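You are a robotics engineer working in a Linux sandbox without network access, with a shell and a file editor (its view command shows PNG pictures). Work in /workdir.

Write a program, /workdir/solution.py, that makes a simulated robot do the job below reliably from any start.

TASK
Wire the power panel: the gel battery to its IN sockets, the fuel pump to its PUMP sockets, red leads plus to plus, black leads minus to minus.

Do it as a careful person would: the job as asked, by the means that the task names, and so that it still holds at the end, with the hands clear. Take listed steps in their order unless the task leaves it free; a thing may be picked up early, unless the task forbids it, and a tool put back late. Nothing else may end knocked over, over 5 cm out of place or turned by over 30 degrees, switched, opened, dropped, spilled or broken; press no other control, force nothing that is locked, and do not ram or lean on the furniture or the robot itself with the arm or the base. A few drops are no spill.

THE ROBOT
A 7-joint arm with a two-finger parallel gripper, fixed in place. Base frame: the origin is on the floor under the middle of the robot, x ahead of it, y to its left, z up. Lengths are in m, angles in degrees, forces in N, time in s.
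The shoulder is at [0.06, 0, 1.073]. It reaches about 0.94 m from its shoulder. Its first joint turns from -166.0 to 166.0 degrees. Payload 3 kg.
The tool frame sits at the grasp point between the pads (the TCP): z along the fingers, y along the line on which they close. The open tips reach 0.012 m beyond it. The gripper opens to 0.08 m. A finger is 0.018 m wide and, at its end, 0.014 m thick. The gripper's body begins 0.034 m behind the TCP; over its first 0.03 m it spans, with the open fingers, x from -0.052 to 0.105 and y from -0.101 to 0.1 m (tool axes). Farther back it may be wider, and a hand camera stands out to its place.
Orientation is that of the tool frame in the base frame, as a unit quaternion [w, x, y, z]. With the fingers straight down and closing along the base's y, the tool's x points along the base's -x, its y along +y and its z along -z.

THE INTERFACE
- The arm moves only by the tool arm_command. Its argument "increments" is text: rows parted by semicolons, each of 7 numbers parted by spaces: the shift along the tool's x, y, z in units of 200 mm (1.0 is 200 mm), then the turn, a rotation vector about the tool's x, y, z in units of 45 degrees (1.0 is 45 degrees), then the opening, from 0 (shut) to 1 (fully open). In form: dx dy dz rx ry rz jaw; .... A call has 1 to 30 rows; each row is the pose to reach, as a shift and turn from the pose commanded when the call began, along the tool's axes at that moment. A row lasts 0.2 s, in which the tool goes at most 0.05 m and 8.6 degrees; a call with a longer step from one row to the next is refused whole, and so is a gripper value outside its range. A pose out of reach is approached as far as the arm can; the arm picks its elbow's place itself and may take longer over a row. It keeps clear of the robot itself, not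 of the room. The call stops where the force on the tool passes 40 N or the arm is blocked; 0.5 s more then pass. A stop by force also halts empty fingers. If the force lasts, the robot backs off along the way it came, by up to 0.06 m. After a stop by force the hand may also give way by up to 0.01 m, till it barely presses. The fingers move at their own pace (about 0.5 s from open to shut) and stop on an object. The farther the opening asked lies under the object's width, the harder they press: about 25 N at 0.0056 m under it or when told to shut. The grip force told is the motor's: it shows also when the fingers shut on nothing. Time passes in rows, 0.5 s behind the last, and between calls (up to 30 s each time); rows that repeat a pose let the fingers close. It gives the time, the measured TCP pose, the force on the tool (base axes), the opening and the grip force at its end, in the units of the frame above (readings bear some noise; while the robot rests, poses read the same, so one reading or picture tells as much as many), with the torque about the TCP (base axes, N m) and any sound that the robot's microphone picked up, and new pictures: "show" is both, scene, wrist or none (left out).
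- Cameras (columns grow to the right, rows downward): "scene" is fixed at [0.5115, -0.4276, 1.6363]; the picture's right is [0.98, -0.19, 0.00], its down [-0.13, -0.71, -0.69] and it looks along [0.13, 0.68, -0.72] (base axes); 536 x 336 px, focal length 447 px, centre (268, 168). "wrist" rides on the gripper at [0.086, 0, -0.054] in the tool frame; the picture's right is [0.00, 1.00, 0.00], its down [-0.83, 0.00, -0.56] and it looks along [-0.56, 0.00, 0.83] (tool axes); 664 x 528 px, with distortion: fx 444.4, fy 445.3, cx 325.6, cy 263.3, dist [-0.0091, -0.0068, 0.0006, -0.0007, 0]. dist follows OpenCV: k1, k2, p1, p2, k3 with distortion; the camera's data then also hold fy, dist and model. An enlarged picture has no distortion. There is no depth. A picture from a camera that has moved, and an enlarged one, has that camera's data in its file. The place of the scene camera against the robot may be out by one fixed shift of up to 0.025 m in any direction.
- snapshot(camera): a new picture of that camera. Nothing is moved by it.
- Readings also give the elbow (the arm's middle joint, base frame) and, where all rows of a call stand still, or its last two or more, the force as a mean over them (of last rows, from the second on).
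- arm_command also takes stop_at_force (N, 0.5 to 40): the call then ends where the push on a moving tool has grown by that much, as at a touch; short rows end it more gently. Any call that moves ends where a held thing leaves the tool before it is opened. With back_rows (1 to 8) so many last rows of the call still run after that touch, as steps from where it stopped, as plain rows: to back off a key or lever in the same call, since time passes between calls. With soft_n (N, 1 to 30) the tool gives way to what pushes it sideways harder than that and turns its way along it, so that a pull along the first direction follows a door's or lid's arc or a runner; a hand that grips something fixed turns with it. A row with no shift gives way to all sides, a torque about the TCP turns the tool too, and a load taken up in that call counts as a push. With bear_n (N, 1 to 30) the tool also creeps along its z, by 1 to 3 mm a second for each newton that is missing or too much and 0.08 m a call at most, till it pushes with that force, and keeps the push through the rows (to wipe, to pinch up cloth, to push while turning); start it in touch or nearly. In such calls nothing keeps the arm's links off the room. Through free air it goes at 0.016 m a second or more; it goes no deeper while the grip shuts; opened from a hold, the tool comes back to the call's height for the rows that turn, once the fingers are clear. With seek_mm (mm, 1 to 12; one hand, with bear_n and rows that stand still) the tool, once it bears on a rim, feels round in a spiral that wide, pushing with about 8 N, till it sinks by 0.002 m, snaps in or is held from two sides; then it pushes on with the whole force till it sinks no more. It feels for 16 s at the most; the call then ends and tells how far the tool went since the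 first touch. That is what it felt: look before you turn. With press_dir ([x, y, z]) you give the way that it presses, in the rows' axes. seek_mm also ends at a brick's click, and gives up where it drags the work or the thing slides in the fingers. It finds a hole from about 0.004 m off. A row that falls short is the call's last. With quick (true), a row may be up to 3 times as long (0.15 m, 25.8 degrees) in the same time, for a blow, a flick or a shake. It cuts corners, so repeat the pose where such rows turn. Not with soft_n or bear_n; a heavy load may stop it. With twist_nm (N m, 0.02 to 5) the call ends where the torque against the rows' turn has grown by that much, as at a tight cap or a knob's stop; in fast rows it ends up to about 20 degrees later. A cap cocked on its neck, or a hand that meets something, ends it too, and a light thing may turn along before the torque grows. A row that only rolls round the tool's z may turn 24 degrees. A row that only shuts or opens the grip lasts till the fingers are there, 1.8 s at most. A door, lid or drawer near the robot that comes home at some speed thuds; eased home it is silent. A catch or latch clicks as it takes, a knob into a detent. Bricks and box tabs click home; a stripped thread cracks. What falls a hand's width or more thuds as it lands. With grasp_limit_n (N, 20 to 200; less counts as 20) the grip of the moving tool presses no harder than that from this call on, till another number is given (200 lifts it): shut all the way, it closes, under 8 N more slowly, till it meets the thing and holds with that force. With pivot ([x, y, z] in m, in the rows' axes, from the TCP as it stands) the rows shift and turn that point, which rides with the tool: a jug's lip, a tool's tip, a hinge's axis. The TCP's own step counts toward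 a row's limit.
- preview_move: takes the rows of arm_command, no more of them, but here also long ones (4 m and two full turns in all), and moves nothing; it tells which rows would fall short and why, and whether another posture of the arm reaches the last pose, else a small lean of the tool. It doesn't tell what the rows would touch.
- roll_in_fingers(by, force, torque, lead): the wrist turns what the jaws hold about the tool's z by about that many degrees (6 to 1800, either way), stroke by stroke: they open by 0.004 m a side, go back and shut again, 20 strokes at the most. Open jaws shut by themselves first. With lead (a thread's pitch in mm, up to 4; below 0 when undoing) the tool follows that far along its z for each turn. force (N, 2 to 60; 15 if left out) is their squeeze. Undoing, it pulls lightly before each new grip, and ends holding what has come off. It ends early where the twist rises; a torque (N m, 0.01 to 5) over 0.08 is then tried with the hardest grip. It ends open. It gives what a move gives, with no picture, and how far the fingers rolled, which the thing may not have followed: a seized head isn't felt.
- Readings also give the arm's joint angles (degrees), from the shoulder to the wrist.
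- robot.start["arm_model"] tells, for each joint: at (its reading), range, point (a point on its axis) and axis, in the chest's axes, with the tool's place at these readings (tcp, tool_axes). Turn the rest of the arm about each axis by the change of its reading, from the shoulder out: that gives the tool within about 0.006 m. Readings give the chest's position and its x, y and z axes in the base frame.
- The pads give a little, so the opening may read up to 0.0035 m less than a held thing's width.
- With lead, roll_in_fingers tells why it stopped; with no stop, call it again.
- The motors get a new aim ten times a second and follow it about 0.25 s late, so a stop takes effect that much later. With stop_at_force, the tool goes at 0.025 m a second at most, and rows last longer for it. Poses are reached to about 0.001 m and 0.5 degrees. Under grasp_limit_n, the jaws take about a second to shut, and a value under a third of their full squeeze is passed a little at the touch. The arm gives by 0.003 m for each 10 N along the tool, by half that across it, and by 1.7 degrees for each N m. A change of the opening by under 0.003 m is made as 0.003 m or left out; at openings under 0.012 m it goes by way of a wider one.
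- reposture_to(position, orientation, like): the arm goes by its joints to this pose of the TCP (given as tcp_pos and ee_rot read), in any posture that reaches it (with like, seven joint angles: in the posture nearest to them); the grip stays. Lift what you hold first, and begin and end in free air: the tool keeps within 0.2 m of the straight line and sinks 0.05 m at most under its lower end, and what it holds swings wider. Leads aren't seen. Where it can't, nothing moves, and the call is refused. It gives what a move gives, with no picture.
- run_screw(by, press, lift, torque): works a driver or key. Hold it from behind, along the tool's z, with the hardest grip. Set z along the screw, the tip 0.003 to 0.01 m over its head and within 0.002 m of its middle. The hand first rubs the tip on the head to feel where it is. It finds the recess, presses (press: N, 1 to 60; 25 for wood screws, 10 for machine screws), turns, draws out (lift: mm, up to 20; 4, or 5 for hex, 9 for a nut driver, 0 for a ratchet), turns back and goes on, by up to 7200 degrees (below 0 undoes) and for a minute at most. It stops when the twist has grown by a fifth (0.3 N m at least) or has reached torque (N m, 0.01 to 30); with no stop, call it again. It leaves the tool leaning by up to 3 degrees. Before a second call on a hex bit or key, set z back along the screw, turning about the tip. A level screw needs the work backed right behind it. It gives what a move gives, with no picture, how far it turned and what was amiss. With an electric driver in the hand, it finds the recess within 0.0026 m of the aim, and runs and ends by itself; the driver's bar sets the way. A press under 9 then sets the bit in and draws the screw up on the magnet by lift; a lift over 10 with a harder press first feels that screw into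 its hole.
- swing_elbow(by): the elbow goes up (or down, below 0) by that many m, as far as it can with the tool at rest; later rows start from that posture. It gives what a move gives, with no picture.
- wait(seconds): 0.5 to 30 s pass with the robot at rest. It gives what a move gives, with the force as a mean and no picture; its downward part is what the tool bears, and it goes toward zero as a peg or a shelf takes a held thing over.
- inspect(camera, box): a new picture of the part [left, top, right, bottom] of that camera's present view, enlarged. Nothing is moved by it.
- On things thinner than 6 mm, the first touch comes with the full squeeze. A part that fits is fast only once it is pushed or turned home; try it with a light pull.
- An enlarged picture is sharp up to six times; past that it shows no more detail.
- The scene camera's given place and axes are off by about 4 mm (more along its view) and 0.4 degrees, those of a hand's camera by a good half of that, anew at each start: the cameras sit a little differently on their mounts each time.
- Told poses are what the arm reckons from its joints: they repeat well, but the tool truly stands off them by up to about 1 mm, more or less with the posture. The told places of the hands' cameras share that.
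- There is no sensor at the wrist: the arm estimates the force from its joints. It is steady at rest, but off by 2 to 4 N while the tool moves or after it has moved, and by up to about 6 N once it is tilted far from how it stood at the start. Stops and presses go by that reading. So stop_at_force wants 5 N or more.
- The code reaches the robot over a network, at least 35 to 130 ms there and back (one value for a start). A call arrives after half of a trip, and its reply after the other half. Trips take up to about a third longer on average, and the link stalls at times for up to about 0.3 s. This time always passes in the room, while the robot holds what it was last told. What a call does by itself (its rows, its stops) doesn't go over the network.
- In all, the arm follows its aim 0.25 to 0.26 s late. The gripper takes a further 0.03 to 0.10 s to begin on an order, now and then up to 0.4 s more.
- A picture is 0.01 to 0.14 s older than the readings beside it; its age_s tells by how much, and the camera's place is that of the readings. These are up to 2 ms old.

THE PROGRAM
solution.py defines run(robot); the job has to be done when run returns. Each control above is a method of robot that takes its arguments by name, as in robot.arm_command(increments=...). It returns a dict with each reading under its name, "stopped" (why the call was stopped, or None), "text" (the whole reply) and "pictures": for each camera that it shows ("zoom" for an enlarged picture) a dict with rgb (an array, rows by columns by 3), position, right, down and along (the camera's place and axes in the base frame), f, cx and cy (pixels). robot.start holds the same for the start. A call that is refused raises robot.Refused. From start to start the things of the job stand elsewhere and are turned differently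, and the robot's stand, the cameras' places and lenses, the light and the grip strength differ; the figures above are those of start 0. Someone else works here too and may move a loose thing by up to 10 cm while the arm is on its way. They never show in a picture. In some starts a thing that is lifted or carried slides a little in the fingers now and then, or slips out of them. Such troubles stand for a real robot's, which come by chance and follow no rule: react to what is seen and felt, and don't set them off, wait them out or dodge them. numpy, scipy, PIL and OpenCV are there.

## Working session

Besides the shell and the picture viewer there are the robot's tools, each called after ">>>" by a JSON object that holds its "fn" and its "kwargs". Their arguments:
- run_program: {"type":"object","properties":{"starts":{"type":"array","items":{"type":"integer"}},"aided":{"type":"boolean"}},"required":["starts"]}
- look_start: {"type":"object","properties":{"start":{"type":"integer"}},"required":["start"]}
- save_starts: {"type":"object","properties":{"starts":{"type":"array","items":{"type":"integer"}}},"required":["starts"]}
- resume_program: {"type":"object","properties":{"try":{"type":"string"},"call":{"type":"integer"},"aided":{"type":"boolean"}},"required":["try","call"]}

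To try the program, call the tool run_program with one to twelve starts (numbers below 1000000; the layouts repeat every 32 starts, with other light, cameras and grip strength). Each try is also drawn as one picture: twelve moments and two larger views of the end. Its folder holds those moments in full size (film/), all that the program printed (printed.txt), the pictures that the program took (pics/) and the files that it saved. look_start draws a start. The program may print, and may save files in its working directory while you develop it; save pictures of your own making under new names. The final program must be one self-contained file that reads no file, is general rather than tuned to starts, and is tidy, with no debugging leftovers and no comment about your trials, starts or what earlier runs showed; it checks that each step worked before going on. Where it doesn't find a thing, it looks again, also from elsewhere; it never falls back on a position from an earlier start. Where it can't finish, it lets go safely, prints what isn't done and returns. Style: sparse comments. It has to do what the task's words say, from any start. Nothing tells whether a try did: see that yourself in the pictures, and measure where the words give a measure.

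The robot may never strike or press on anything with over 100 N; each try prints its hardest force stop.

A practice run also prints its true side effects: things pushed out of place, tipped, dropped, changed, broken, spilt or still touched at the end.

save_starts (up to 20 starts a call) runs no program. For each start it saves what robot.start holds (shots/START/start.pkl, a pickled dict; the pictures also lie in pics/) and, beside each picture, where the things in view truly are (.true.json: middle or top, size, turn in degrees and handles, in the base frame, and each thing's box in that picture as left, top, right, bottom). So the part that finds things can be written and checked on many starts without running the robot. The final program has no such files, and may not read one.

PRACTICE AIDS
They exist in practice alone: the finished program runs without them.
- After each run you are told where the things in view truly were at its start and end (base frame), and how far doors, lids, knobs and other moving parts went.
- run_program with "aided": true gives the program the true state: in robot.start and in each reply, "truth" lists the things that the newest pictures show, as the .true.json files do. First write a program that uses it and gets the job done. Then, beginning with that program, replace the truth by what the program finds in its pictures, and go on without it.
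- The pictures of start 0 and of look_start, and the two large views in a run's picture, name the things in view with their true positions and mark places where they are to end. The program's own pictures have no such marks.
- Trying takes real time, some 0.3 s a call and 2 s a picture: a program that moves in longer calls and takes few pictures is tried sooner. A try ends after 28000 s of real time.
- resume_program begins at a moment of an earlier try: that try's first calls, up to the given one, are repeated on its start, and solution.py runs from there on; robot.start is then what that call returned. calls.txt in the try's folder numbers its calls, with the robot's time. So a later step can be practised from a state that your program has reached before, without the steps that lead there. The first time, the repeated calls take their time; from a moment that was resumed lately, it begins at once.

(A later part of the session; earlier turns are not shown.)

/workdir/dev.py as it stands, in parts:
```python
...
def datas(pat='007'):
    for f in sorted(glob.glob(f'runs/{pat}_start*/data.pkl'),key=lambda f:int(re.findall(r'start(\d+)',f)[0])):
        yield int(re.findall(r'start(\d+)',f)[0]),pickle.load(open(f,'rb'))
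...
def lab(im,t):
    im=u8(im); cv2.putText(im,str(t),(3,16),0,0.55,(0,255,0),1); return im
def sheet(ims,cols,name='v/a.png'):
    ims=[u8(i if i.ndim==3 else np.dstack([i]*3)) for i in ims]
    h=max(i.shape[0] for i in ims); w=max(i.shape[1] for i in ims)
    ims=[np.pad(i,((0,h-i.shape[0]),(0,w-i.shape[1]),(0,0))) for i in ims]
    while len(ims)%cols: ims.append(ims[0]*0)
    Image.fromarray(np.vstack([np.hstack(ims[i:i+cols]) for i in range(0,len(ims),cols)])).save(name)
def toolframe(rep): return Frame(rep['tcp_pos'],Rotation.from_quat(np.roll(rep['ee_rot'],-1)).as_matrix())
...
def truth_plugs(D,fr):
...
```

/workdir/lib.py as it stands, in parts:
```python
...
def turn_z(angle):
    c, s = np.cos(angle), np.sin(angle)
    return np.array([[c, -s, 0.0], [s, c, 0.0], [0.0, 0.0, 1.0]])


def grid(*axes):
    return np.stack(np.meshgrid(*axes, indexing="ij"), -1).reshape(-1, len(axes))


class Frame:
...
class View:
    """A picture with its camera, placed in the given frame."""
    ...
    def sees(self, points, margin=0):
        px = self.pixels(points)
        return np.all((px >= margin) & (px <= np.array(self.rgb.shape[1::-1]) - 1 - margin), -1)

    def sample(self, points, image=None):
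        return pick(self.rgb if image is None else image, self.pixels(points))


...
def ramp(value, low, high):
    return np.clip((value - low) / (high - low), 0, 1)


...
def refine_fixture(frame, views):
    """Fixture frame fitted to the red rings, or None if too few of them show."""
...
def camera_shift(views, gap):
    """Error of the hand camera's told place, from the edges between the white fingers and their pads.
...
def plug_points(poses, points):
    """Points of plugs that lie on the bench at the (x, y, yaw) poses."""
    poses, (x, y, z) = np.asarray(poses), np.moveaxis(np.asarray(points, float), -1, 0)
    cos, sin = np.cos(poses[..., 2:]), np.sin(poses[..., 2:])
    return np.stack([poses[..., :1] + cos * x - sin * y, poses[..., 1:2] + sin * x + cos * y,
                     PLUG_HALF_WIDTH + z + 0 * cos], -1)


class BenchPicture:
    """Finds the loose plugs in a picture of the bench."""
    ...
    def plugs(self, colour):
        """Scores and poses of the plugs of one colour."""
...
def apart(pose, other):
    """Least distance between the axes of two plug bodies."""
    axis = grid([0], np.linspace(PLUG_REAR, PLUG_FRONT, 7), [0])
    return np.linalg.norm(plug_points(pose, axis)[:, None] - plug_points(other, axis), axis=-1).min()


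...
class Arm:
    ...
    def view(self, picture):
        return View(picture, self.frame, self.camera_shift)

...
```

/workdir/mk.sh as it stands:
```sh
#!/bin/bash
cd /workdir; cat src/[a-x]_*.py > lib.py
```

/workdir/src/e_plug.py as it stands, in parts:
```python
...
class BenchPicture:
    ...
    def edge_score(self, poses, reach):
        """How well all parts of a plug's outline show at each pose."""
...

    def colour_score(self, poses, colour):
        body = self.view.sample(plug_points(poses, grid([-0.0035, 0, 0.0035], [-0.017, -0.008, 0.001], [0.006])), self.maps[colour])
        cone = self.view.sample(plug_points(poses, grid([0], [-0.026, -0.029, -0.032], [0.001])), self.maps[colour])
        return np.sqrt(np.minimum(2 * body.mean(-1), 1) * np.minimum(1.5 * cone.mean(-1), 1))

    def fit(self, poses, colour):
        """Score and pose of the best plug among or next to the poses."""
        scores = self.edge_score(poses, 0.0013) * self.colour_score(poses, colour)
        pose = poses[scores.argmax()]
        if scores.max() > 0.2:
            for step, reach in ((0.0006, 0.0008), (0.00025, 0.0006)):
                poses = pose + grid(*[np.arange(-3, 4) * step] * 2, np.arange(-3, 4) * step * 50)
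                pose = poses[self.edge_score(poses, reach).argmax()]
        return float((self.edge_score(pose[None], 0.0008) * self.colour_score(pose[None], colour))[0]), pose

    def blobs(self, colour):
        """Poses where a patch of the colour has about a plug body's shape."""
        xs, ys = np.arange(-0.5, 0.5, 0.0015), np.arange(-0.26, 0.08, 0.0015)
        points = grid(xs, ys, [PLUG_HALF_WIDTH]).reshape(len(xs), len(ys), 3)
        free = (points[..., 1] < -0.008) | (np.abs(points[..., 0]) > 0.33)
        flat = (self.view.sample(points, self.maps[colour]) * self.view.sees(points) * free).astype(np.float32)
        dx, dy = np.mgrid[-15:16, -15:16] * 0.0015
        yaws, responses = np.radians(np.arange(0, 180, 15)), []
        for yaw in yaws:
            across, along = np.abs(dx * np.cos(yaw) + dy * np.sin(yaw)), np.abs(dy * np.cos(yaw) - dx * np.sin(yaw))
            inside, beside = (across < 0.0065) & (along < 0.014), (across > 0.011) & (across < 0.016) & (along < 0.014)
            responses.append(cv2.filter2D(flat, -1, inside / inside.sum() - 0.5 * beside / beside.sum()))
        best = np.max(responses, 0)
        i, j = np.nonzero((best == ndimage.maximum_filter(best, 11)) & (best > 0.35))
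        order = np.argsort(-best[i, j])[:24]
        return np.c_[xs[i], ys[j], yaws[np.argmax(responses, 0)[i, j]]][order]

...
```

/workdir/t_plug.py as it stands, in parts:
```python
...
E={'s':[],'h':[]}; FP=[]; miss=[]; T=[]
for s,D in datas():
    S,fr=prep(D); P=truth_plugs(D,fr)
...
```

>>> {"fn": "run_program", "kwargs": {"starts": [0,2,3,4,5,7,8,9,11,12,13,14], "aided": true}}

```text
start 0: the program ran to its end; ended at 12 s after 10 calls; force stops 0; side effects: none; picture: runs/008_start0/film.png
truly, at the start (base frame, m): red plug middle [0.369, 0.465, 0.826], turned -63.0 degrees; red plug middle [0.425, 0.355, 0.826], turned -63.0 degrees; black lead middle [0.492, 0.216, 0.824]; black plug middle [0.497, 0.315, 0.826], turned -42.0 degrees; black plug middle [0.59, 0.232, 0.826], turned -42.0 degrees; red lead middle [0.573, 0.175, 0.822]; red plug middle [0.586, 0.273, 0.826], turned -46.0 degrees; red plug middle [0.672, 0.183, 0.826], turned -46.0 degrees; black lead middle [0.747, -0.057, 0.822]; black plug middle [0.755, 0.042, 0.826], turned -43.0 degrees; black plug middle [0.845, -0.043, 0.826], turned -43.0 degrees
truly, at the end (base frame, m): red lead middle [0.328, 0.375, 0.822]; red plug middle [0.369, 0.465, 0.826], turned -63.0 degrees; red plug middle [0.425, 0.355, 0.826], turned -63.0 degrees; black lead middle [0.492, 0.216, 0.824]; black plug middle [0.497, 0.315, 0.826], turned -42.0 degrees; black plug middle [0.59, 0.232, 0.826], turned -42.0 degrees; red lead middle [0.573, 0.175, 0.822]; red plug middle [0.586, 0.273, 0.826], turned -46.0 degrees; red plug middle [0.672, 0.183, 0.826], turned -46.0 degrees; black lead middle [0.747, -0.057, 0.822]; black plug middle [0.755, 0.042, 0.826], turned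 -43.0 degrees; black plug middle [0.845, -0.043, 0.826], turned -43.0 degrees; nitro engine middle [0.663, 0.612, 0.865], turned -65.0 degrees
truly, parts that move: bench scale tare button slides from 0 (shut) to 2 (open) mm: -0 at the start, -0 to -0 on the way, -0 at the end

start 2: the program ran to its end; ended at 13 s after 10 calls; force stops 0; side effects: none; picture: runs/008_start2/film.png
truly, at the start (base frame, m): red lead middle [0.35, 0.422, 0.822]; red plug middle [0.403, 0.505, 0.826], turned -71.0 degrees; red plug middle [0.443, 0.388, 0.826], turned -71.0 degrees; black lead middle [0.506, 0.299, 0.822]; black plug middle [0.526, 0.396, 0.826], turned -50.0 degrees; black plug middle [0.605, 0.3, 0.826], turned -50.0 degrees; red lead middle [0.624, 0.163, 0.822]; red plug middle [0.645, 0.26, 0.826], turned -52.0 degrees; red plug middle [0.722, 0.163, 0.826], turned -52.0 degrees; black lead middle [0.793, 0.035, 0.822]; black plug middle [0.782, 0.133, 0.826], turned -33.0 degrees; black plug middle [0.887, 0.066, 0.826], turned -33.0 degrees
truly, at the end (base frame, m): red lead middle [0.35, 0.422, 0.822]; red plug middle [0.403, 0.505, 0.826], turned -71.0 degrees; red plug middle [0.443, 0.388, 0.826], turned -71.0 degrees; black lead middle [0.506, 0.299, 0.822]; black plug middle [0.526, 0.396, 0.826], turned -50.0 degrees; black plug middle [0.605, 0.3, 0.826], turned -50.0 degrees; red lead middle [0.624, 0.163, 0.822]; red plug middle [0.645, 0.26, 0.826], turned -52.0 degrees; red plug middle [0.722, 0.163, 0.826], turned -52.0 degrees; black lead middle [0.793, 0.035, 0.822]; black plug middle [0.782, 0.133, 0.826], turned -33.0 degrees; black plug middle [0.887, 0.066, 0.826], turned -33.0 degrees; nitro engine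 middle [0.664, 0.683, 0.865], turned -65.0 degrees
truly, parts that move: bench scale tare button slides from 0 (shut) to 2 (open) mm: -0 at the start, -0 to -0 on the way, -0 at the end

start 3: the program ran to its end; ended at 11 s after 10 calls; force stops 0; side effects: none; picture: runs/008_start3/film.png
truly, at the start (base frame, m): red lead middle [0.221, 0.359, 0.819]; red plug middle [0.216, 0.458, 0.826], turned -36.0 degrees; red plug middle [0.316, 0.385, 0.826], turned -36.0 degrees; black lead middle [0.477, 0.183, 0.823]; black plug middle [0.494, 0.279, 0.826], turned -49.0 degrees; black plug middle [0.575, 0.186, 0.826], turned -48.0 degrees; red lead middle [0.512, 0.149, 0.824]; red plug middle [0.518, 0.248, 0.826], turned -41.0 degrees; red plug middle [0.61, 0.165, 0.826], turned -42.0 degrees; black lead middle [0.651, -0.006, 0.822]; black plug middle [0.607, 0.083, 0.826], turned -12.0 degrees; black plug middle [0.728, 0.056, 0.826], turned -12.0 degrees
truly, at the end (base frame, m): red lead middle [0.221, 0.359, 0.819]; red plug middle [0.216, 0.458, 0.826], turned -36.0 degrees; red plug middle [0.316, 0.385, 0.826], turned -36.0 degrees; black lead middle [0.477, 0.183, 0.823]; black plug middle [0.494, 0.279, 0.826], turned -49.0 degrees; black plug middle [0.575, 0.186, 0.826], turned -48.0 degrees; red lead middle [0.512, 0.149, 0.824]; red plug middle [0.518, 0.248, 0.826], turned -41.0 degrees; red plug middle [0.61, 0.165, 0.826], turned -42.0 degrees; black lead middle [0.651, -0.006, 0.822]; black plug middle [0.607, 0.083, 0.826], turned -12.0 degrees; black plug middle [0.728, 0.056, 0.826], turned -12.0 degrees; nitro engine middle [0.558, 0.647, 0.865], turned -65.0 degrees
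truly, parts that move: bench scale tare button slides from 0 (shut) to 2 (open) mm: -0 at the start, -0 to -0 on the way, -0 at the end

start 4: the program ran to its end; ended at 13 s after 10 calls; force stops 0; side effects: none; picture: runs/008_start4/film.png
truly, at the start (base frame, m): red lead middle [0.351, 0.321, 0.821]; red plug middle [0.33, 0.417, 0.826], turned -27.0 degrees; red plug middle [0.441, 0.361, 0.826], turned -27.0 degrees; black lead middle [0.491, 0.251, 0.822]; black plug middle [0.498, 0.349, 0.826], turned -43.0 degrees; black plug middle [0.589, 0.265, 0.826], turned -43.0 degrees; red lead middle [0.607, 0.101, 0.822]; red plug middle [0.644, 0.192, 0.826], turned -61.0 degrees; red plug middle [0.704, 0.084, 0.826], turned -61.0 degrees; black lead middle [0.76, -0.038, 0.822]; black plug middle [0.8, 0.052, 0.826], turned -63.0 degrees; black plug middle [0.857, -0.058, 0.826], turned -62.0 degrees
truly, at the end (base frame, m): red lead middle [0.351, 0.321, 0.821]; red plug middle [0.33, 0.417, 0.826], turned -27.0 degrees; red plug middle [0.441, 0.361, 0.826], turned -27.0 degrees; black lead middle [0.491, 0.251, 0.822]; black plug middle [0.498, 0.349, 0.826], turned -43.0 degrees; black plug middle [0.589, 0.265, 0.826], turned -43.0 degrees; red lead middle [0.607, 0.101, 0.822]; red plug middle [0.644, 0.192, 0.826], turned -61.0 degrees; red plug middle [0.704, 0.084, 0.826], turned -61.0 degrees; black lead middle [0.76, -0.038, 0.822]; black plug middle [0.8, 0.052, 0.826], turned -63.0 degrees; black plug middle [0.857, -0.058, 0.826], turned -62.0 degrees; nitro engine middle [0.663, 0.612, 0.865], turned -65.0 degrees
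truly, parts that move: bench scale tare button slides from 0 (shut) to 2 (open) mm: -0 at the start, -0 to -0 on the way, -0 at the end

start 5: the program ran to its end; ended at 12 s after 10 calls; force stops 0; side effects: none; picture: runs/008_start5/film.png
truly, at the start (base frame, m): red lead middle [0.282, 0.456, 0.822]; red plug middle [0.299, 0.553, 0.826], turned -49.0 degrees; red plug middle [0.38, 0.459, 0.826], turned -49.0 degrees; black lead middle [0.395, 0.298, 0.822]; black plug middle [0.398, 0.397, 0.826], turned -41.0 degrees; black plug middle [0.492, 0.316, 0.826], turned -41.0 degrees; red lead middle [0.436, 0.272, 0.824]; red plug middle [0.457, 0.368, 0.826], turned -52.0 degrees; red plug middle [0.534, 0.271, 0.826], turned -52.0 degrees; black lead middle [0.543, 0.104, 0.819]; black plug middle [0.574, 0.198, 0.826], turned -57.0 degrees; black plug middle [0.642, 0.094, 0.826], turned -57.0 degrees
truly, at the end (base frame, m): red lead middle [0.282, 0.456, 0.822]; red plug middle [0.299, 0.553, 0.826], turned -49.0 degrees; red plug middle [0.38, 0.459, 0.826], turned -49.0 degrees; black lead middle [0.395, 0.298, 0.822]; black plug middle [0.398, 0.397, 0.826], turned -41.0 degrees; black plug middle [0.492, 0.316, 0.826], turned -41.0 degrees; red lead middle [0.436, 0.272, 0.824]; red plug middle [0.457, 0.368, 0.826], turned -52.0 degrees; red plug middle [0.534, 0.271, 0.826], turned -52.0 degrees; black lead middle [0.543, 0.104, 0.819]; black plug middle [0.574, 0.198, 0.826], turned -57.0 degrees; black plug middle [0.642, 0.094, 0.826], turned -57.0 degrees; nitro engine middle [0.558, 0.718, 0.865], turned -65.0 degrees
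truly, parts that move: bench scale tare button slides from 0 (shut) to 2 (open) mm: -0 at the start, -0 to -0 on the way, -0 at the end

start 7: the program ran to its end; ended at 11 s after 10 calls; force stops 0; side effects: none; picture: runs/008_start7/film.png
truly, at the start (base frame, m): red lead middle [0.398, 0.403, 0.823]; red plug middle [0.424, 0.5, 0.826], turned -51.0 degrees; red plug middle [0.493, 0.403, 0.826], turned -50.0 degrees; black lead middle [0.474, 0.352, 0.822]; black plug middle [0.461, 0.452, 0.826], turned -30.0 degrees; black plug middle [0.562, 0.386, 0.826], turned -27.0 degrees; red lead middle [0.608, 0.22, 0.822]; red plug middle [0.601, 0.318, 0.826], turned -35.0 degrees; red plug middle [0.703, 0.248, 0.826], turned -35.0 degrees; black lead middle [0.654, 0.087, 0.821]; black plug middle [0.694, 0.177, 0.826], turned -63.0 degrees; black plug middle [0.75, 0.067, 0.826], turned -63.0 degrees
truly, at the end (base frame, m): red lead middle [0.398, 0.403, 0.823]; red plug middle [0.424, 0.5, 0.826], turned -51.0 degrees; red plug middle [0.493, 0.403, 0.826], turned -50.0 degrees; black lead middle [0.474, 0.352, 0.822]; black plug middle [0.461, 0.452, 0.826], turned -30.0 degrees; black plug middle [0.562, 0.386, 0.826], turned -27.0 degrees; red lead middle [0.608, 0.22, 0.822]; red plug middle [0.601, 0.318, 0.826], turned -35.0 degrees; red plug middle [0.703, 0.248, 0.826], turned -35.0 degrees; black lead middle [0.654, 0.087, 0.821]; black plug middle [0.694, 0.177, 0.826], turned -63.0 degrees; black plug middle [0.75, 0.067, 0.826], turned -63.0 degrees; nitro engine middle [0.628, 0.718, 0.865], turned -65.0 degrees
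truly, parts that move: bench scale tare button slides from 0 (shut) to 2 (open) mm: -0 at the start, -0 to -0 on the way, -0 at the end

start 8: the program ran to its end; ended at 12 s after 10 calls; force stops 0; side effects: none; picture: runs/008_start8/film.png
truly, at the start (base frame, m): red lead middle [0.395, 0.27, 0.823]; red plug middle [0.407, 0.368, 0.826], turned -46.0 degrees; red plug middle [0.494, 0.279, 0.826], turned -46.0 degrees; black lead middle [0.456, 0.255, 0.822]; black plug middle [0.49, 0.348, 0.826], turned -59.0 degrees; black plug middle [0.554, 0.242, 0.826], turned -59.0 degrees; red lead middle [0.598, 0.16, 0.822]; red plug middle [0.618, 0.257, 0.826], turned -50.0 degrees; red plug middle [0.697, 0.162, 0.826], turned -50.0 degrees; black lead middle [0.769, -0.015, 0.822]; black plug middle [0.778, 0.083, 0.826], turned -44.0 degrees; black plug middle [0.868, -0.003, 0.826], turned -44.0 degrees
truly, at the end (base frame, m): red lead middle [0.395, 0.27, 0.823]; red plug middle [0.407, 0.368, 0.826], turned -46.0 degrees; red plug middle [0.494, 0.279, 0.826], turned -46.0 degrees; black lead middle [0.456, 0.255, 0.822]; black plug middle [0.49, 0.348, 0.826], turned -59.0 degrees; black plug middle [0.554, 0.242, 0.826], turned -59.0 degrees; red lead middle [0.598, 0.16, 0.822]; red plug middle [0.618, 0.257, 0.826], turned -50.0 degrees; red plug middle [0.697, 0.162, 0.826], turned -50.0 degrees; black lead middle [0.769, -0.015, 0.822]; black plug middle [0.778, 0.083, 0.826], turned -44.0 degrees; black plug middle [0.868, -0.003, 0.826], turned -44.0 degrees; nitro engine middle [0.663, 0.612, 0.865], turned -65.0 degrees; clutch shoe middle [0.492, 0.737, 0.822], turned -9.0 degrees
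truly, parts that move: bench scale tare button slides from 0 (shut) to 2 (open) mm: -0 at the start, -0 to -0 on the way, -0 at the end

start 9: the program ran to its end; ended at 12 s after 10 calls; force stops 0; side effects: none; picture: runs/008_start9/film.png
truly, at the start (base frame, m): red lead middle [0.228, 0.336, 0.818]; red plug middle [0.246, 0.433, 0.826], turned -49.0 degrees; red plug middle [0.327, 0.339, 0.826], turned -49.0 degrees; black lead middle [0.379, 0.27, 0.822]; black plug middle [0.381, 0.369, 0.826], turned -41.0 degrees; black plug middle [0.476, 0.288, 0.826], turned -40.0 degrees; red lead middle [0.532, 0.154, 0.822]; red plug middle [0.53, 0.253, 0.826], turned -38.0 degrees; red plug middle [0.628, 0.177, 0.826], turned -38.0 degrees; black lead middle [0.753, -0.022, 0.822]; black plug middle [0.706, 0.065, 0.826], turned -11.0 degrees; black plug middle [0.828, 0.042, 0.826], turned -11.0 degrees
truly, at the end (base frame, m): red lead middle [0.228, 0.336, 0.818]; red plug middle [0.246, 0.433, 0.826], turned -49.0 degrees; red plug middle [0.327, 0.339, 0.826], turned -49.0 degrees; black lead middle [0.379, 0.27, 0.822]; black plug middle [0.381, 0.369, 0.826], turned -41.0 degrees; black plug middle [0.476, 0.288, 0.826], turned -40.0 degrees; red lead middle [0.532, 0.154, 0.822]; red plug middle [0.53, 0.253, 0.826], turned -38.0 degrees; red plug middle [0.628, 0.177, 0.826], turned -38.0 degrees; black lead middle [0.753, -0.022, 0.822]; black plug middle [0.706, 0.065, 0.826], turned -11.0 degrees; black plug middle [0.828, 0.042, 0.826], turned -11.0 degrees; nitro engine middle [0.558, 0.647, 0.865], turned -65.0 degrees
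truly, parts that move: bench scale tare button slides from 0 (shut) to 2 (open) mm: -0 at the start, -0 to -0 on the way, -0 at the end

start 11: the program ran to its end; ended at 12 s after 10 calls; force stops 0; side effects: none; picture: runs/008_start11/film.png
truly, at the start (base frame, m): red lead middle [0.374, 0.486, 0.822]; red plug middle [0.34, 0.579, 0.826], turned -18.0 degrees; red plug middle [0.458, 0.54, 0.826], turned -18.0 degrees; black lead middle [0.573, 0.294, 0.824]; black plug middle [0.584, 0.393, 0.826], turned -44.0 degrees; black plug middle [0.672, 0.306, 0.826], turned -45.0 degrees; red lead middle [0.613, 0.261, 0.824]; red plug middle [0.613, 0.361, 0.826], turned -37.0 degrees; red plug middle [0.707, 0.281, 0.826], turned -38.0 degrees; black lead middle [0.71, 0.119, 0.822]; black plug middle [0.74, 0.213, 0.826], turned -56.0 degrees; black plug middle [0.809, 0.11, 0.826], turned -56.0 degrees
truly, at the end (base frame, m): red lead middle [0.374, 0.486, 0.822]; red plug middle [0.34, 0.579, 0.826], turned -18.0 degrees; red plug middle [0.458, 0.54, 0.826], turned -18.0 degrees; black lead middle [0.573, 0.294, 0.824]; black plug middle [0.584, 0.393, 0.826], turned -44.0 degrees; black plug middle [0.672, 0.306, 0.826], turned -45.0 degrees; red lead middle [0.613, 0.261, 0.824]; red plug middle [0.613, 0.361, 0.826], turned -37.0 degrees; red plug middle [0.707, 0.281, 0.826], turned -38.0 degrees; black lead middle [0.71, 0.119, 0.822]; black plug middle [0.74, 0.213, 0.826], turned -56.0 degrees; black plug middle [0.809, 0.11, 0.826], turned -56.0 degrees; nitro engine middle [0.663, 0.754, 0.865], turned -65.0 degrees; clutch shoe middle [0.51, 0.858, 0.822], turned -6.0 degrees; clutch shoe middle [0.492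, 0.878, 0.822], turned -9.0 degrees
truly, parts that move: bench scale tare button slides from 0 (shut) to 2 (open) mm: -0 at the start, -0 to -0 on the way, -0 at the end

start 12: the program ran to its end; ended at 12 s after 10 calls; force stops 0; side effects: none; picture: runs/008_start12/film.png
truly, at the start (base frame, m): red lead middle [0.395, 0.433, 0.822]; red plug middle [0.39, 0.531, 0.826], turned -36.0 degrees; red plug middle [0.491, 0.459, 0.826], turned -36.0 degrees; black lead middle [0.522, 0.269, 0.822]; black plug middle [0.509, 0.366, 0.826], turned -31.0 degrees; black plug middle [0.615, 0.302, 0.826], turned -31.0 degrees; red lead middle [0.648, 0.169, 0.822]; red plug middle [0.64, 0.268, 0.826], turned -34.0 degrees; red plug middle [0.742, 0.198, 0.826], turned -34.0 degrees; black lead middle [0.748, 0.036, 0.822]; black plug middle [0.738, 0.134, 0.826], turned -33.0 degrees; black plug middle [0.842, 0.066, 0.826], turned -33.0 degrees
truly, at the end (base frame, m): red lead middle [0.395, 0.433, 0.822]; red plug middle [0.39, 0.531, 0.826], turned -36.0 degrees; red plug middle [0.491, 0.459, 0.826], turned -36.0 degrees; black lead middle [0.522, 0.269, 0.822]; black plug middle [0.509, 0.366, 0.826], turned -31.0 degrees; black plug middle [0.615, 0.302, 0.826], turned -31.0 degrees; red lead middle [0.648, 0.169, 0.822]; red plug middle [0.64, 0.268, 0.826], turned -34.0 degrees; red plug middle [0.742, 0.198, 0.826], turned -34.0 degrees; black lead middle [0.748, 0.036, 0.822]; black plug middle [0.738, 0.134, 0.826], turned -33.0 degrees; black plug middle [0.842, 0.066, 0.826], turned -33.0 degrees; nitro engine middle [0.664, 0.683, 0.865], turned -65.0 degrees; clutch shoe middle [0.51, 0.787, 0.822], turned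 -6.0 degrees
truly, parts that move: bench scale tare button slides from 0 (shut) to 2 (open) mm: -0 at the start, -0 to -0 on the way, -0 at the end

start 13: the program ran to its end; ended at 10 s after 10 calls; force stops 0; side effects: none; picture: runs/008_start13/film.png
truly, at the start (base frame, m): red lead middle [0.261, 0.324, 0.82]; red plug middle [0.27, 0.423, 0.826], turned -44.0 degrees; red plug middle [0.359, 0.336, 0.826], turned -44.0 degrees; black lead middle [0.411, 0.235, 0.822]; black plug middle [0.474, 0.311, 0.826], turned -79.0 degrees; black plug middle [0.499, 0.189, 0.826], turned -79.0 degrees; red lead middle [0.553, 0.1, 0.822]; red plug middle [0.571, 0.197, 0.826], turned -50.0 degrees; red plug middle [0.652, 0.103, 0.826], turned -50.0 degrees; black lead middle [0.628, -0.028, 0.82]; black plug middle [0.665, 0.063, 0.826], turned -61.0 degrees; black plug middle [0.726, -0.045, 0.826], turned -61.0 degrees
truly, at the end (base frame, m): red lead middle [0.261, 0.324, 0.82]; red plug middle [0.27, 0.423, 0.826], turned -44.0 degrees; red plug middle [0.359, 0.336, 0.826], turned -44.0 degrees; black lead middle [0.411, 0.235, 0.822]; black plug middle [0.474, 0.311, 0.826], turned -79.0 degrees; black plug middle [0.499, 0.189, 0.826], turned -79.0 degrees; red lead middle [0.553, 0.1, 0.822]; red plug middle [0.571, 0.197, 0.826], turned -50.0 degrees; red plug middle [0.652, 0.103, 0.826], turned -50.0 degrees; black lead middle [0.628, -0.028, 0.82]; black plug middle [0.665, 0.063, 0.826], turned -61.0 degrees; black plug middle [0.726, -0.045, 0.826], turned -61.0 degrees; nitro engine middle [0.593, 0.612, 0.865], turned -65.0 degrees
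truly, parts that move: bench scale tare button slides from 0 (shut) to 2 (open) mm: -0 at the start, -0 to -0 on the way, -0 at the end

start 14: the program ran to its end; ended at 12 s after 10 calls; force stops 0; side effects: none; picture: runs/008_start14/film.png
truly, at the start (base frame, m): red lead middle [0.458, 0.341, 0.822]; red plug middle [0.435, 0.437, 0.826], turned -25.0 degrees; red plug middle [0.547, 0.384, 0.826], turned -25.0 degrees; black lead middle [0.564, 0.245, 0.823]; black plug middle [0.626, 0.321, 0.826], turned -78.0 degrees; black plug middle [0.652, 0.2, 0.826], turned -77.0 degrees; red lead middle [0.645, 0.177, 0.822]; red plug middle [0.677, 0.271, 0.826], turned -57.0 degrees; red plug middle [0.743, 0.166, 0.826], turned -57.0 degrees; black lead middle [0.668, 0.123, 0.824]; black plug middle [0.725, 0.213, 0.826], turned -76.0 degrees; black plug middle [0.754, 0.093, 0.826], turned -76.0 degrees
truly, at the end (base frame, m): red lead middle [0.458, 0.341, 0.822]; red plug middle [0.435, 0.437, 0.826], turned -25.0 degrees; red plug middle [0.547, 0.384, 0.826], turned -25.0 degrees; black lead middle [0.564, 0.245, 0.823]; black plug middle [0.626, 0.321, 0.826], turned -78.0 degrees; black plug middle [0.652, 0.2, 0.826], turned -77.0 degrees; red lead middle [0.645, 0.177, 0.822]; red plug middle [0.677, 0.271, 0.826], turned -57.0 degrees; red plug middle [0.743, 0.166, 0.826], turned -57.0 degrees; black lead middle [0.668, 0.123, 0.824]; black plug middle [0.725, 0.213, 0.826], turned -76.0 degrees; black plug middle [0.754, 0.093, 0.826], turned -76.0 degrees; nitro engine middle [0.664, 0.683, 0.865], turned -65.0 degrees; clutch shoe middle [0.51, 0.787, 0.822], turned -6.0 degrees; clutch shoe middle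 [0.492, 0.807, 0.822], turned -9.0 degrees
truly, parts that move: bench scale tare button slides from 0 (shut) to 2 (open) mm: -0 at the start, -0 to -0 on the way, -0 at the end
```

```bash
cd /workdir && cat > t0.py <<'E'
from dev import *
ims=[]
for s,D in datas('008'):
    if s in (3,14,11):
        for n in ('t2','t1','t0'): ims.append(lab(D['shots'][n]['pic']['rgb'][::-1,::-1],f'{s}{n}'))
sheet(ims,3)
E
python3 t0.py
```

```text
(no output)
```

View /workdir/v/a.png

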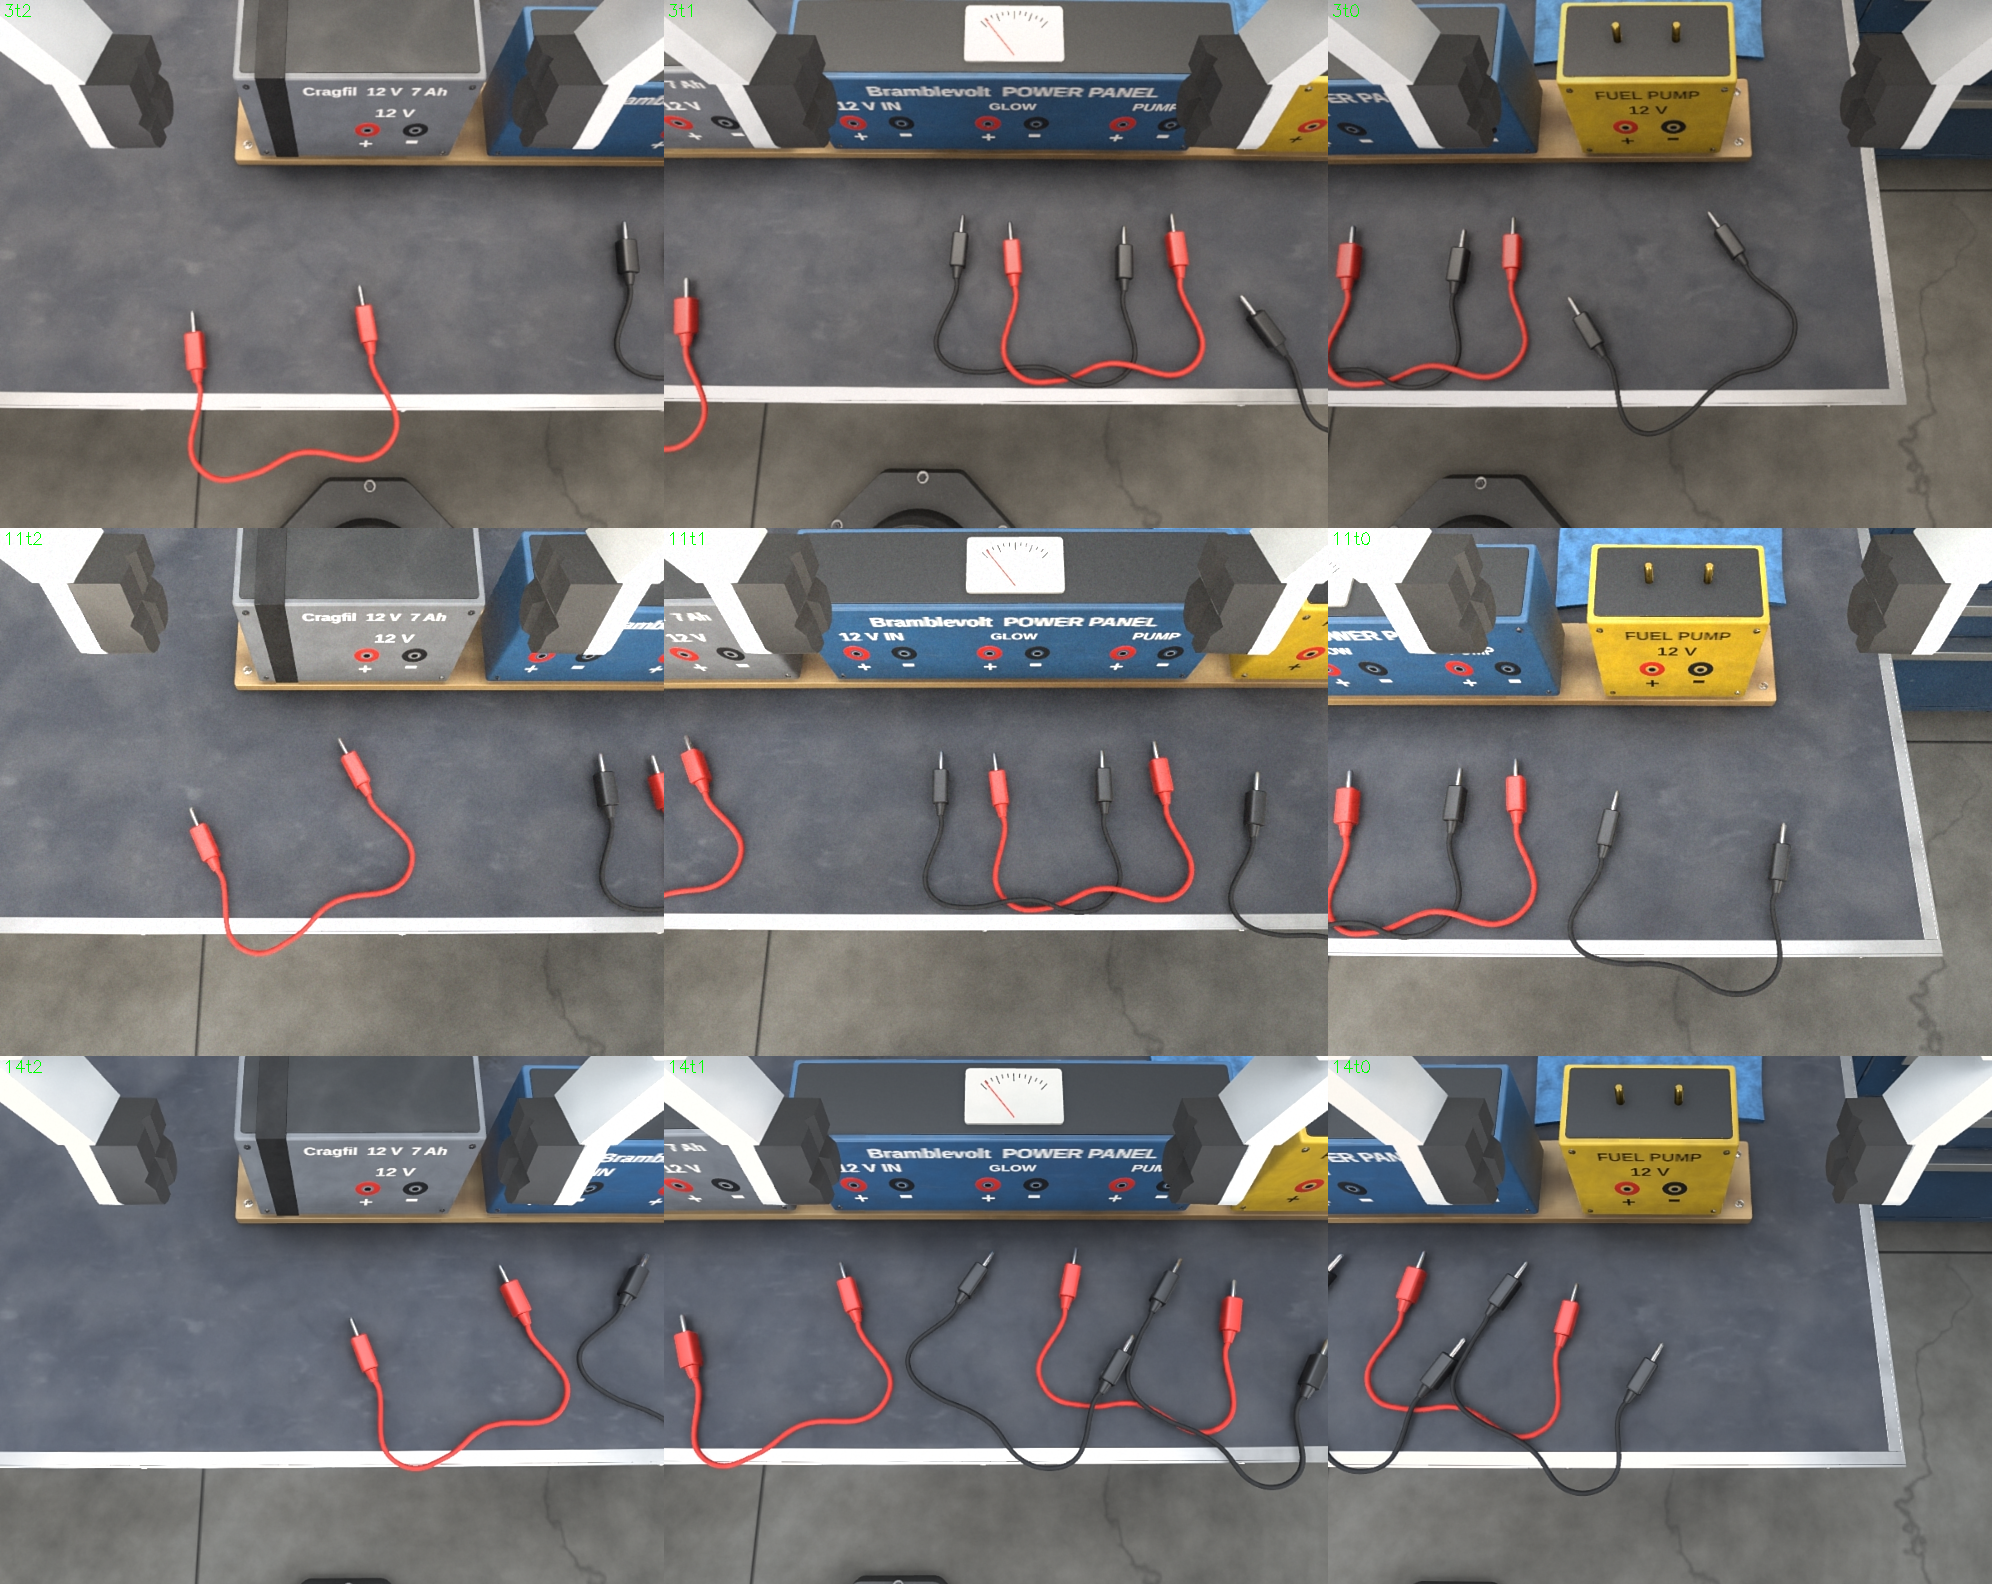

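```bash
cd /workdir && cat >> dev.py <<'E'
def prep(D):
    sh=D['shots']; ns=[n for n in sh if n[0]=='s']; S=camera_shift([View(sh[n]['pic'],toolframe(sh[n]['reply'])) for n in ns],0.08)
    fr=Frame(D['frame'][0],turn_z(D['frame'][1])); fr=refine_fixture(fr,[View(sh[n]['pic'],fr,S) for n in ns])
    return S,fr
def top(v,x0,x1,y0,y1,cell,z=0.003,image=None):
    xs,ys=np.arange(x0,x1,cell),np.arange(y1,y0,-cell)
    return np.swapaxes(v.sample(grid(xs,ys,[z]).reshape(len(xs),len(ys),3),image),0,1)
E
cat > t0.py <<'E'
from dev import *
ims=[]
for s,D in datas('008'):
    S,fr=prep(D)
    if s in (0,3,5,11,14,7):
        v=View(D['shots']['t1']['pic'],fr,S); x={0:-0.06,3:-0.04,5:-0.15,11:-0.04,14:0.03,7:-0.2}[s]
        ims.append(lab(top(v,x,x+0.18,-0.21,-0.11,0.0003)*1.3,s))
sheet(ims,3)
E
python3 t0.py
```

```text
(no output)
```

View /workdir/v/a.png

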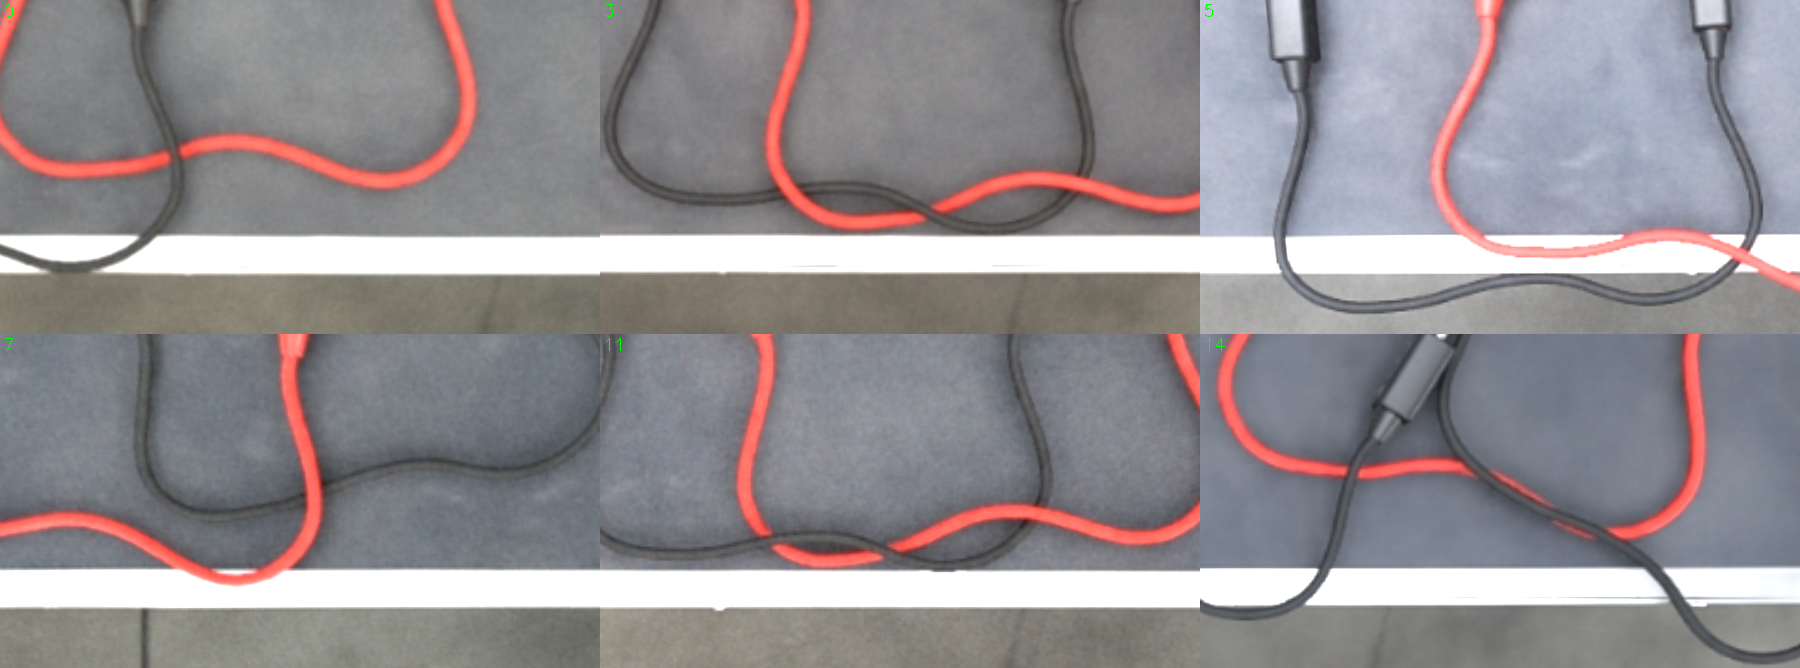

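```bash
cd /workdir && cat > t0.py <<'E'
from dev import *
ims=[];fps=[]
def patch(v,q):
    xs,ys=np.arange(-0.014,0.014,0.0004),np.arange(0.028,-0.046,-0.0004)
    return np.swapaxes(v.sample(plug_points(q,grid(xs,ys,[0.002])).reshape(len(xs),len(ys),3)),0,1)
for s,D in datas('008'):
    S,fr=prep(D); P=truth_plugs(D,fr)
    for n in ('t0','t1','t2'):
        v=View(D['shots'][n]['pic'],fr,S); B=BenchPicture(v)
        for c,q in P:
            if c=='black' and v.sees(plug_points(q,[[0,0.021,0],[0,-0.031,0]]),6).all(): ims.append(patch(v,q))
        for col in ('red','black'):
            for sc,p in B.plugs(col):
                if min(apart(p,q) for c,q in P)>0.005 and sc>0.3: fps.append((sc,lab(patch(v,p),f'{sc:.2f}')))
fps.sort(key=lambda a:-a[0]); print(len(ims),len(fps))
sheet(ims[:84]+[f[1] for f in fps[:28]],28)
E
python3 t0.py
```

```text
79 134
```

View /workdir/v/a.png

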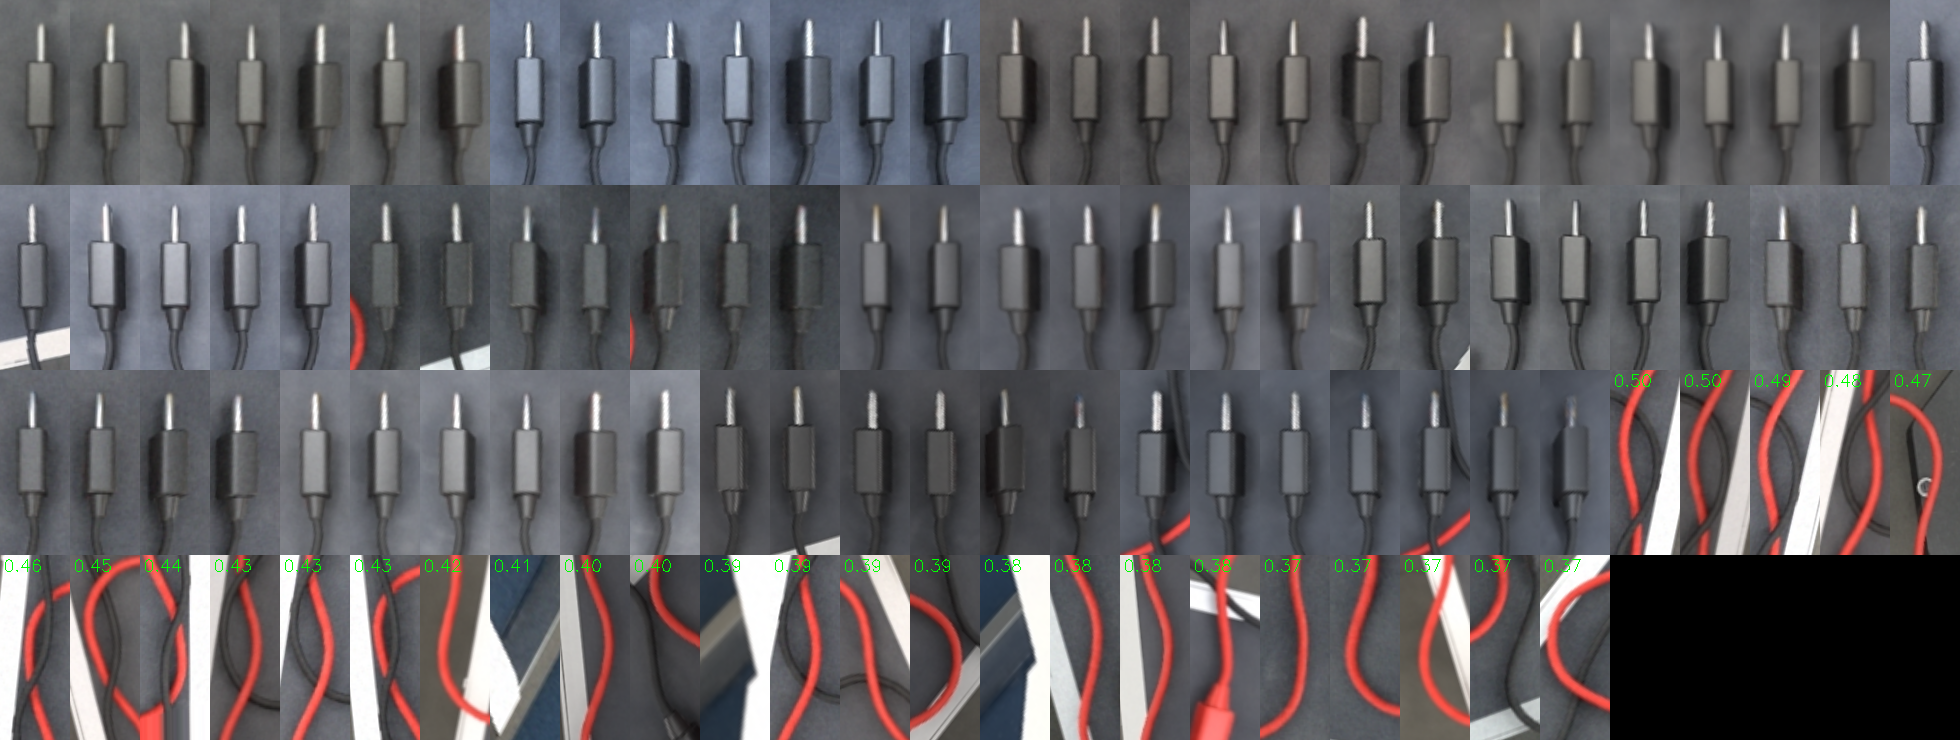

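```bash
cd /workdir && python3 - <<'E'
s=open('src/e_plug.py').read()
a=s.index('    def colour_score'); b=s.index('    def blobs')
s=s[:a]+'''    def colour_score(self, poses, colour):
        """How well the body and cone have the colour, and how much the pin shines."""
        def values(xs, ys, z, image):
            return self.view.sample(plug_points(poses, grid(xs, ys, [z])), image).reshape(len(poses), len(xs), -1)

        body = values([-0.0035, 0, 0.0035], [-0.017, -0.008, 0.001], 0.006, self.maps[colour]).mean((1, 2))
        cone = values([0], [-0.026, -0.029, -0.032], 0.001, self.maps[colour]).mean((1, 2))
        left, *middle, right = values([-0.004, -0.0008, 0, 0.0008, 0.004], np.linspace(0.01, 0.018, 4), 0.001,
                                      self.log[..., 1].copy()).swapaxes(0, 1)
        shine = ramp(np.max(middle, 0) - np.maximum(left, right), 0.05, 0.35).mean(-1)
        filled = body ** 2 if colour == "red" else np.sqrt(np.minimum(2 * body, 1))
        return filled * np.sqrt(np.minimum(1.5 * cone, 1)) * (0.4 + 0.6 * shine)

'''+s[b:]
open('src/e_plug.py','w').write(s)
E
./mk.sh; sed -i 's/for s,D in datas():/for s,D in datas("00[78]"):/; s/E={.s.:\[\],.h.:\[\]}/E={"t":[],"h":[]}/; s/not in .sh./not in "th"/' t_plug.py; python3 t_plug.py
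```

```text
Traceback (most recent call last):
  File "/workdir/t_plug.py", line 10, in <module>
    F=B.plugs(col); used=set()
  File "/workdir/lib.py", line 318, in plugs
    found.append(self.fit(np.concatenate(poses), colour))
                 ^^^^^^^^
AttributeError: 'BenchPicture' object has no attribute 'fit'
```

```bash
cd /workdir && python3 - <<'E'
s=open('src/e_plug.py').read()
b=s.index('    def blobs')
s=s[:b]+'''    def fit(self, poses, colour):
        """Score and pose of the best plug among or next to the poses."""
        scores = self.edge_score(poses, 0.0013) * self.colour_score(poses, colour)
        pose = poses[scores.argmax()]
        if scores.max() > 0.15:
            for step, reach in ((0.0006, 0.0008), (0.00025, 0.0006)):
                poses = pose + grid(*[np.arange(-3, 4) * step] * 2, np.arange(-3, 4) * step * 50)
                pose = poses[self.edge_score(poses, reach).argmax()]
        return float((self.edge_score(pose[None], 0.0011) * self.colour_score(pose[None], colour))[0]), pose

'''+s[b:]
open('src/e_plug.py','w').write(s)
E
./mk.sh; python3 t_plug.py
```

```text
t red 33 score [0.38 0.45 0.68] mean [-0.13 -0.09  0.09] sd [1.36 0.9  0.77] max [2.6 1.8 1.9]
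t black 45 score [0.34 0.5  0.57] mean [ 0.29 -0.28  0.55] sd [1.34 0.95 2.05] max [3.1 2.3 6. ]
h red 28 score [0.37 0.37 0.58] mean [-0.04 -0.57 -0.26] sd [0.87 0.8  0.64] max [2.6 3.  1.5]
h black 27 score [0.26 0.29 0.48] mean [ 0.3  -0.85 -0.42] sd [0.7  0.83 1.08] max [1.7 2.6 4.3]
miss 21
   (1, 'h4', 'black', array([ 0.098, -0.069,  0.036]), 0.27)
   (2, 't0', 'red', array([ 0.171, -0.094, -0.123]), 0.13)
   (2, 't1', 'red', array([ 0.048, -0.08 , -0.123]), 0.12)
   (2, 't2', 'red', array([-0.296, -0.077, -0.454]), 0.14)
   (3, 'h6', 'red', array([ 0.142, -0.073,  0.05 ]), 0.33)
   (3, 'h6', 'black', array([ 0.103, -0.082, -0.055]), 0.35)
   (5, 't1', 'red', array([-0.059, -0.087, -0.121]), 0.04)
   (5, 't1', 'red', array([ 0.064, -0.101, -0.121]), 0.08)
   (5, 't2', 'red', array([-0.302, -0.068, -0.069]), 0.05)
   (5, 't2', 'red', array([-0.178, -0.077, -0.069]), 0.06)
FP 137
   (0.49, 6, 'h4', 'red', array([ 0.038, -0.075, -3.142]))
   (0.49, 14, 'h4', 'red', array([ 0.061, -0.066,  2.91 ]))
   (0.41, 14, 'h4', 'black', array([ 0.131, -0.07 ,  2.588]))
   (0.4, 2, 't2', 'black', array([-0.27 , -0.005,  1.384]))
   (0.39, 13, 't1', 'black', array([ 0.172, -0.156,  2.545]))
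   (0.37, 5, 't0', 'black', array([ 0.097, -0.005,  1.227]))
   (0.37, 5, 't2', 'black', array([-0.269, -0.005,  1.287]))
   (0.37, 7, 't2', 'black', array([-0.239, -0.006,  1.329]))
   (0.36, 5, 't1', 'black', array([-0.051, -0.005,  1.384]))
   (0.36, 7, 't2', 'black', array([-0.195, -0.006,  1.359]))
time 0.48182847370972504
```

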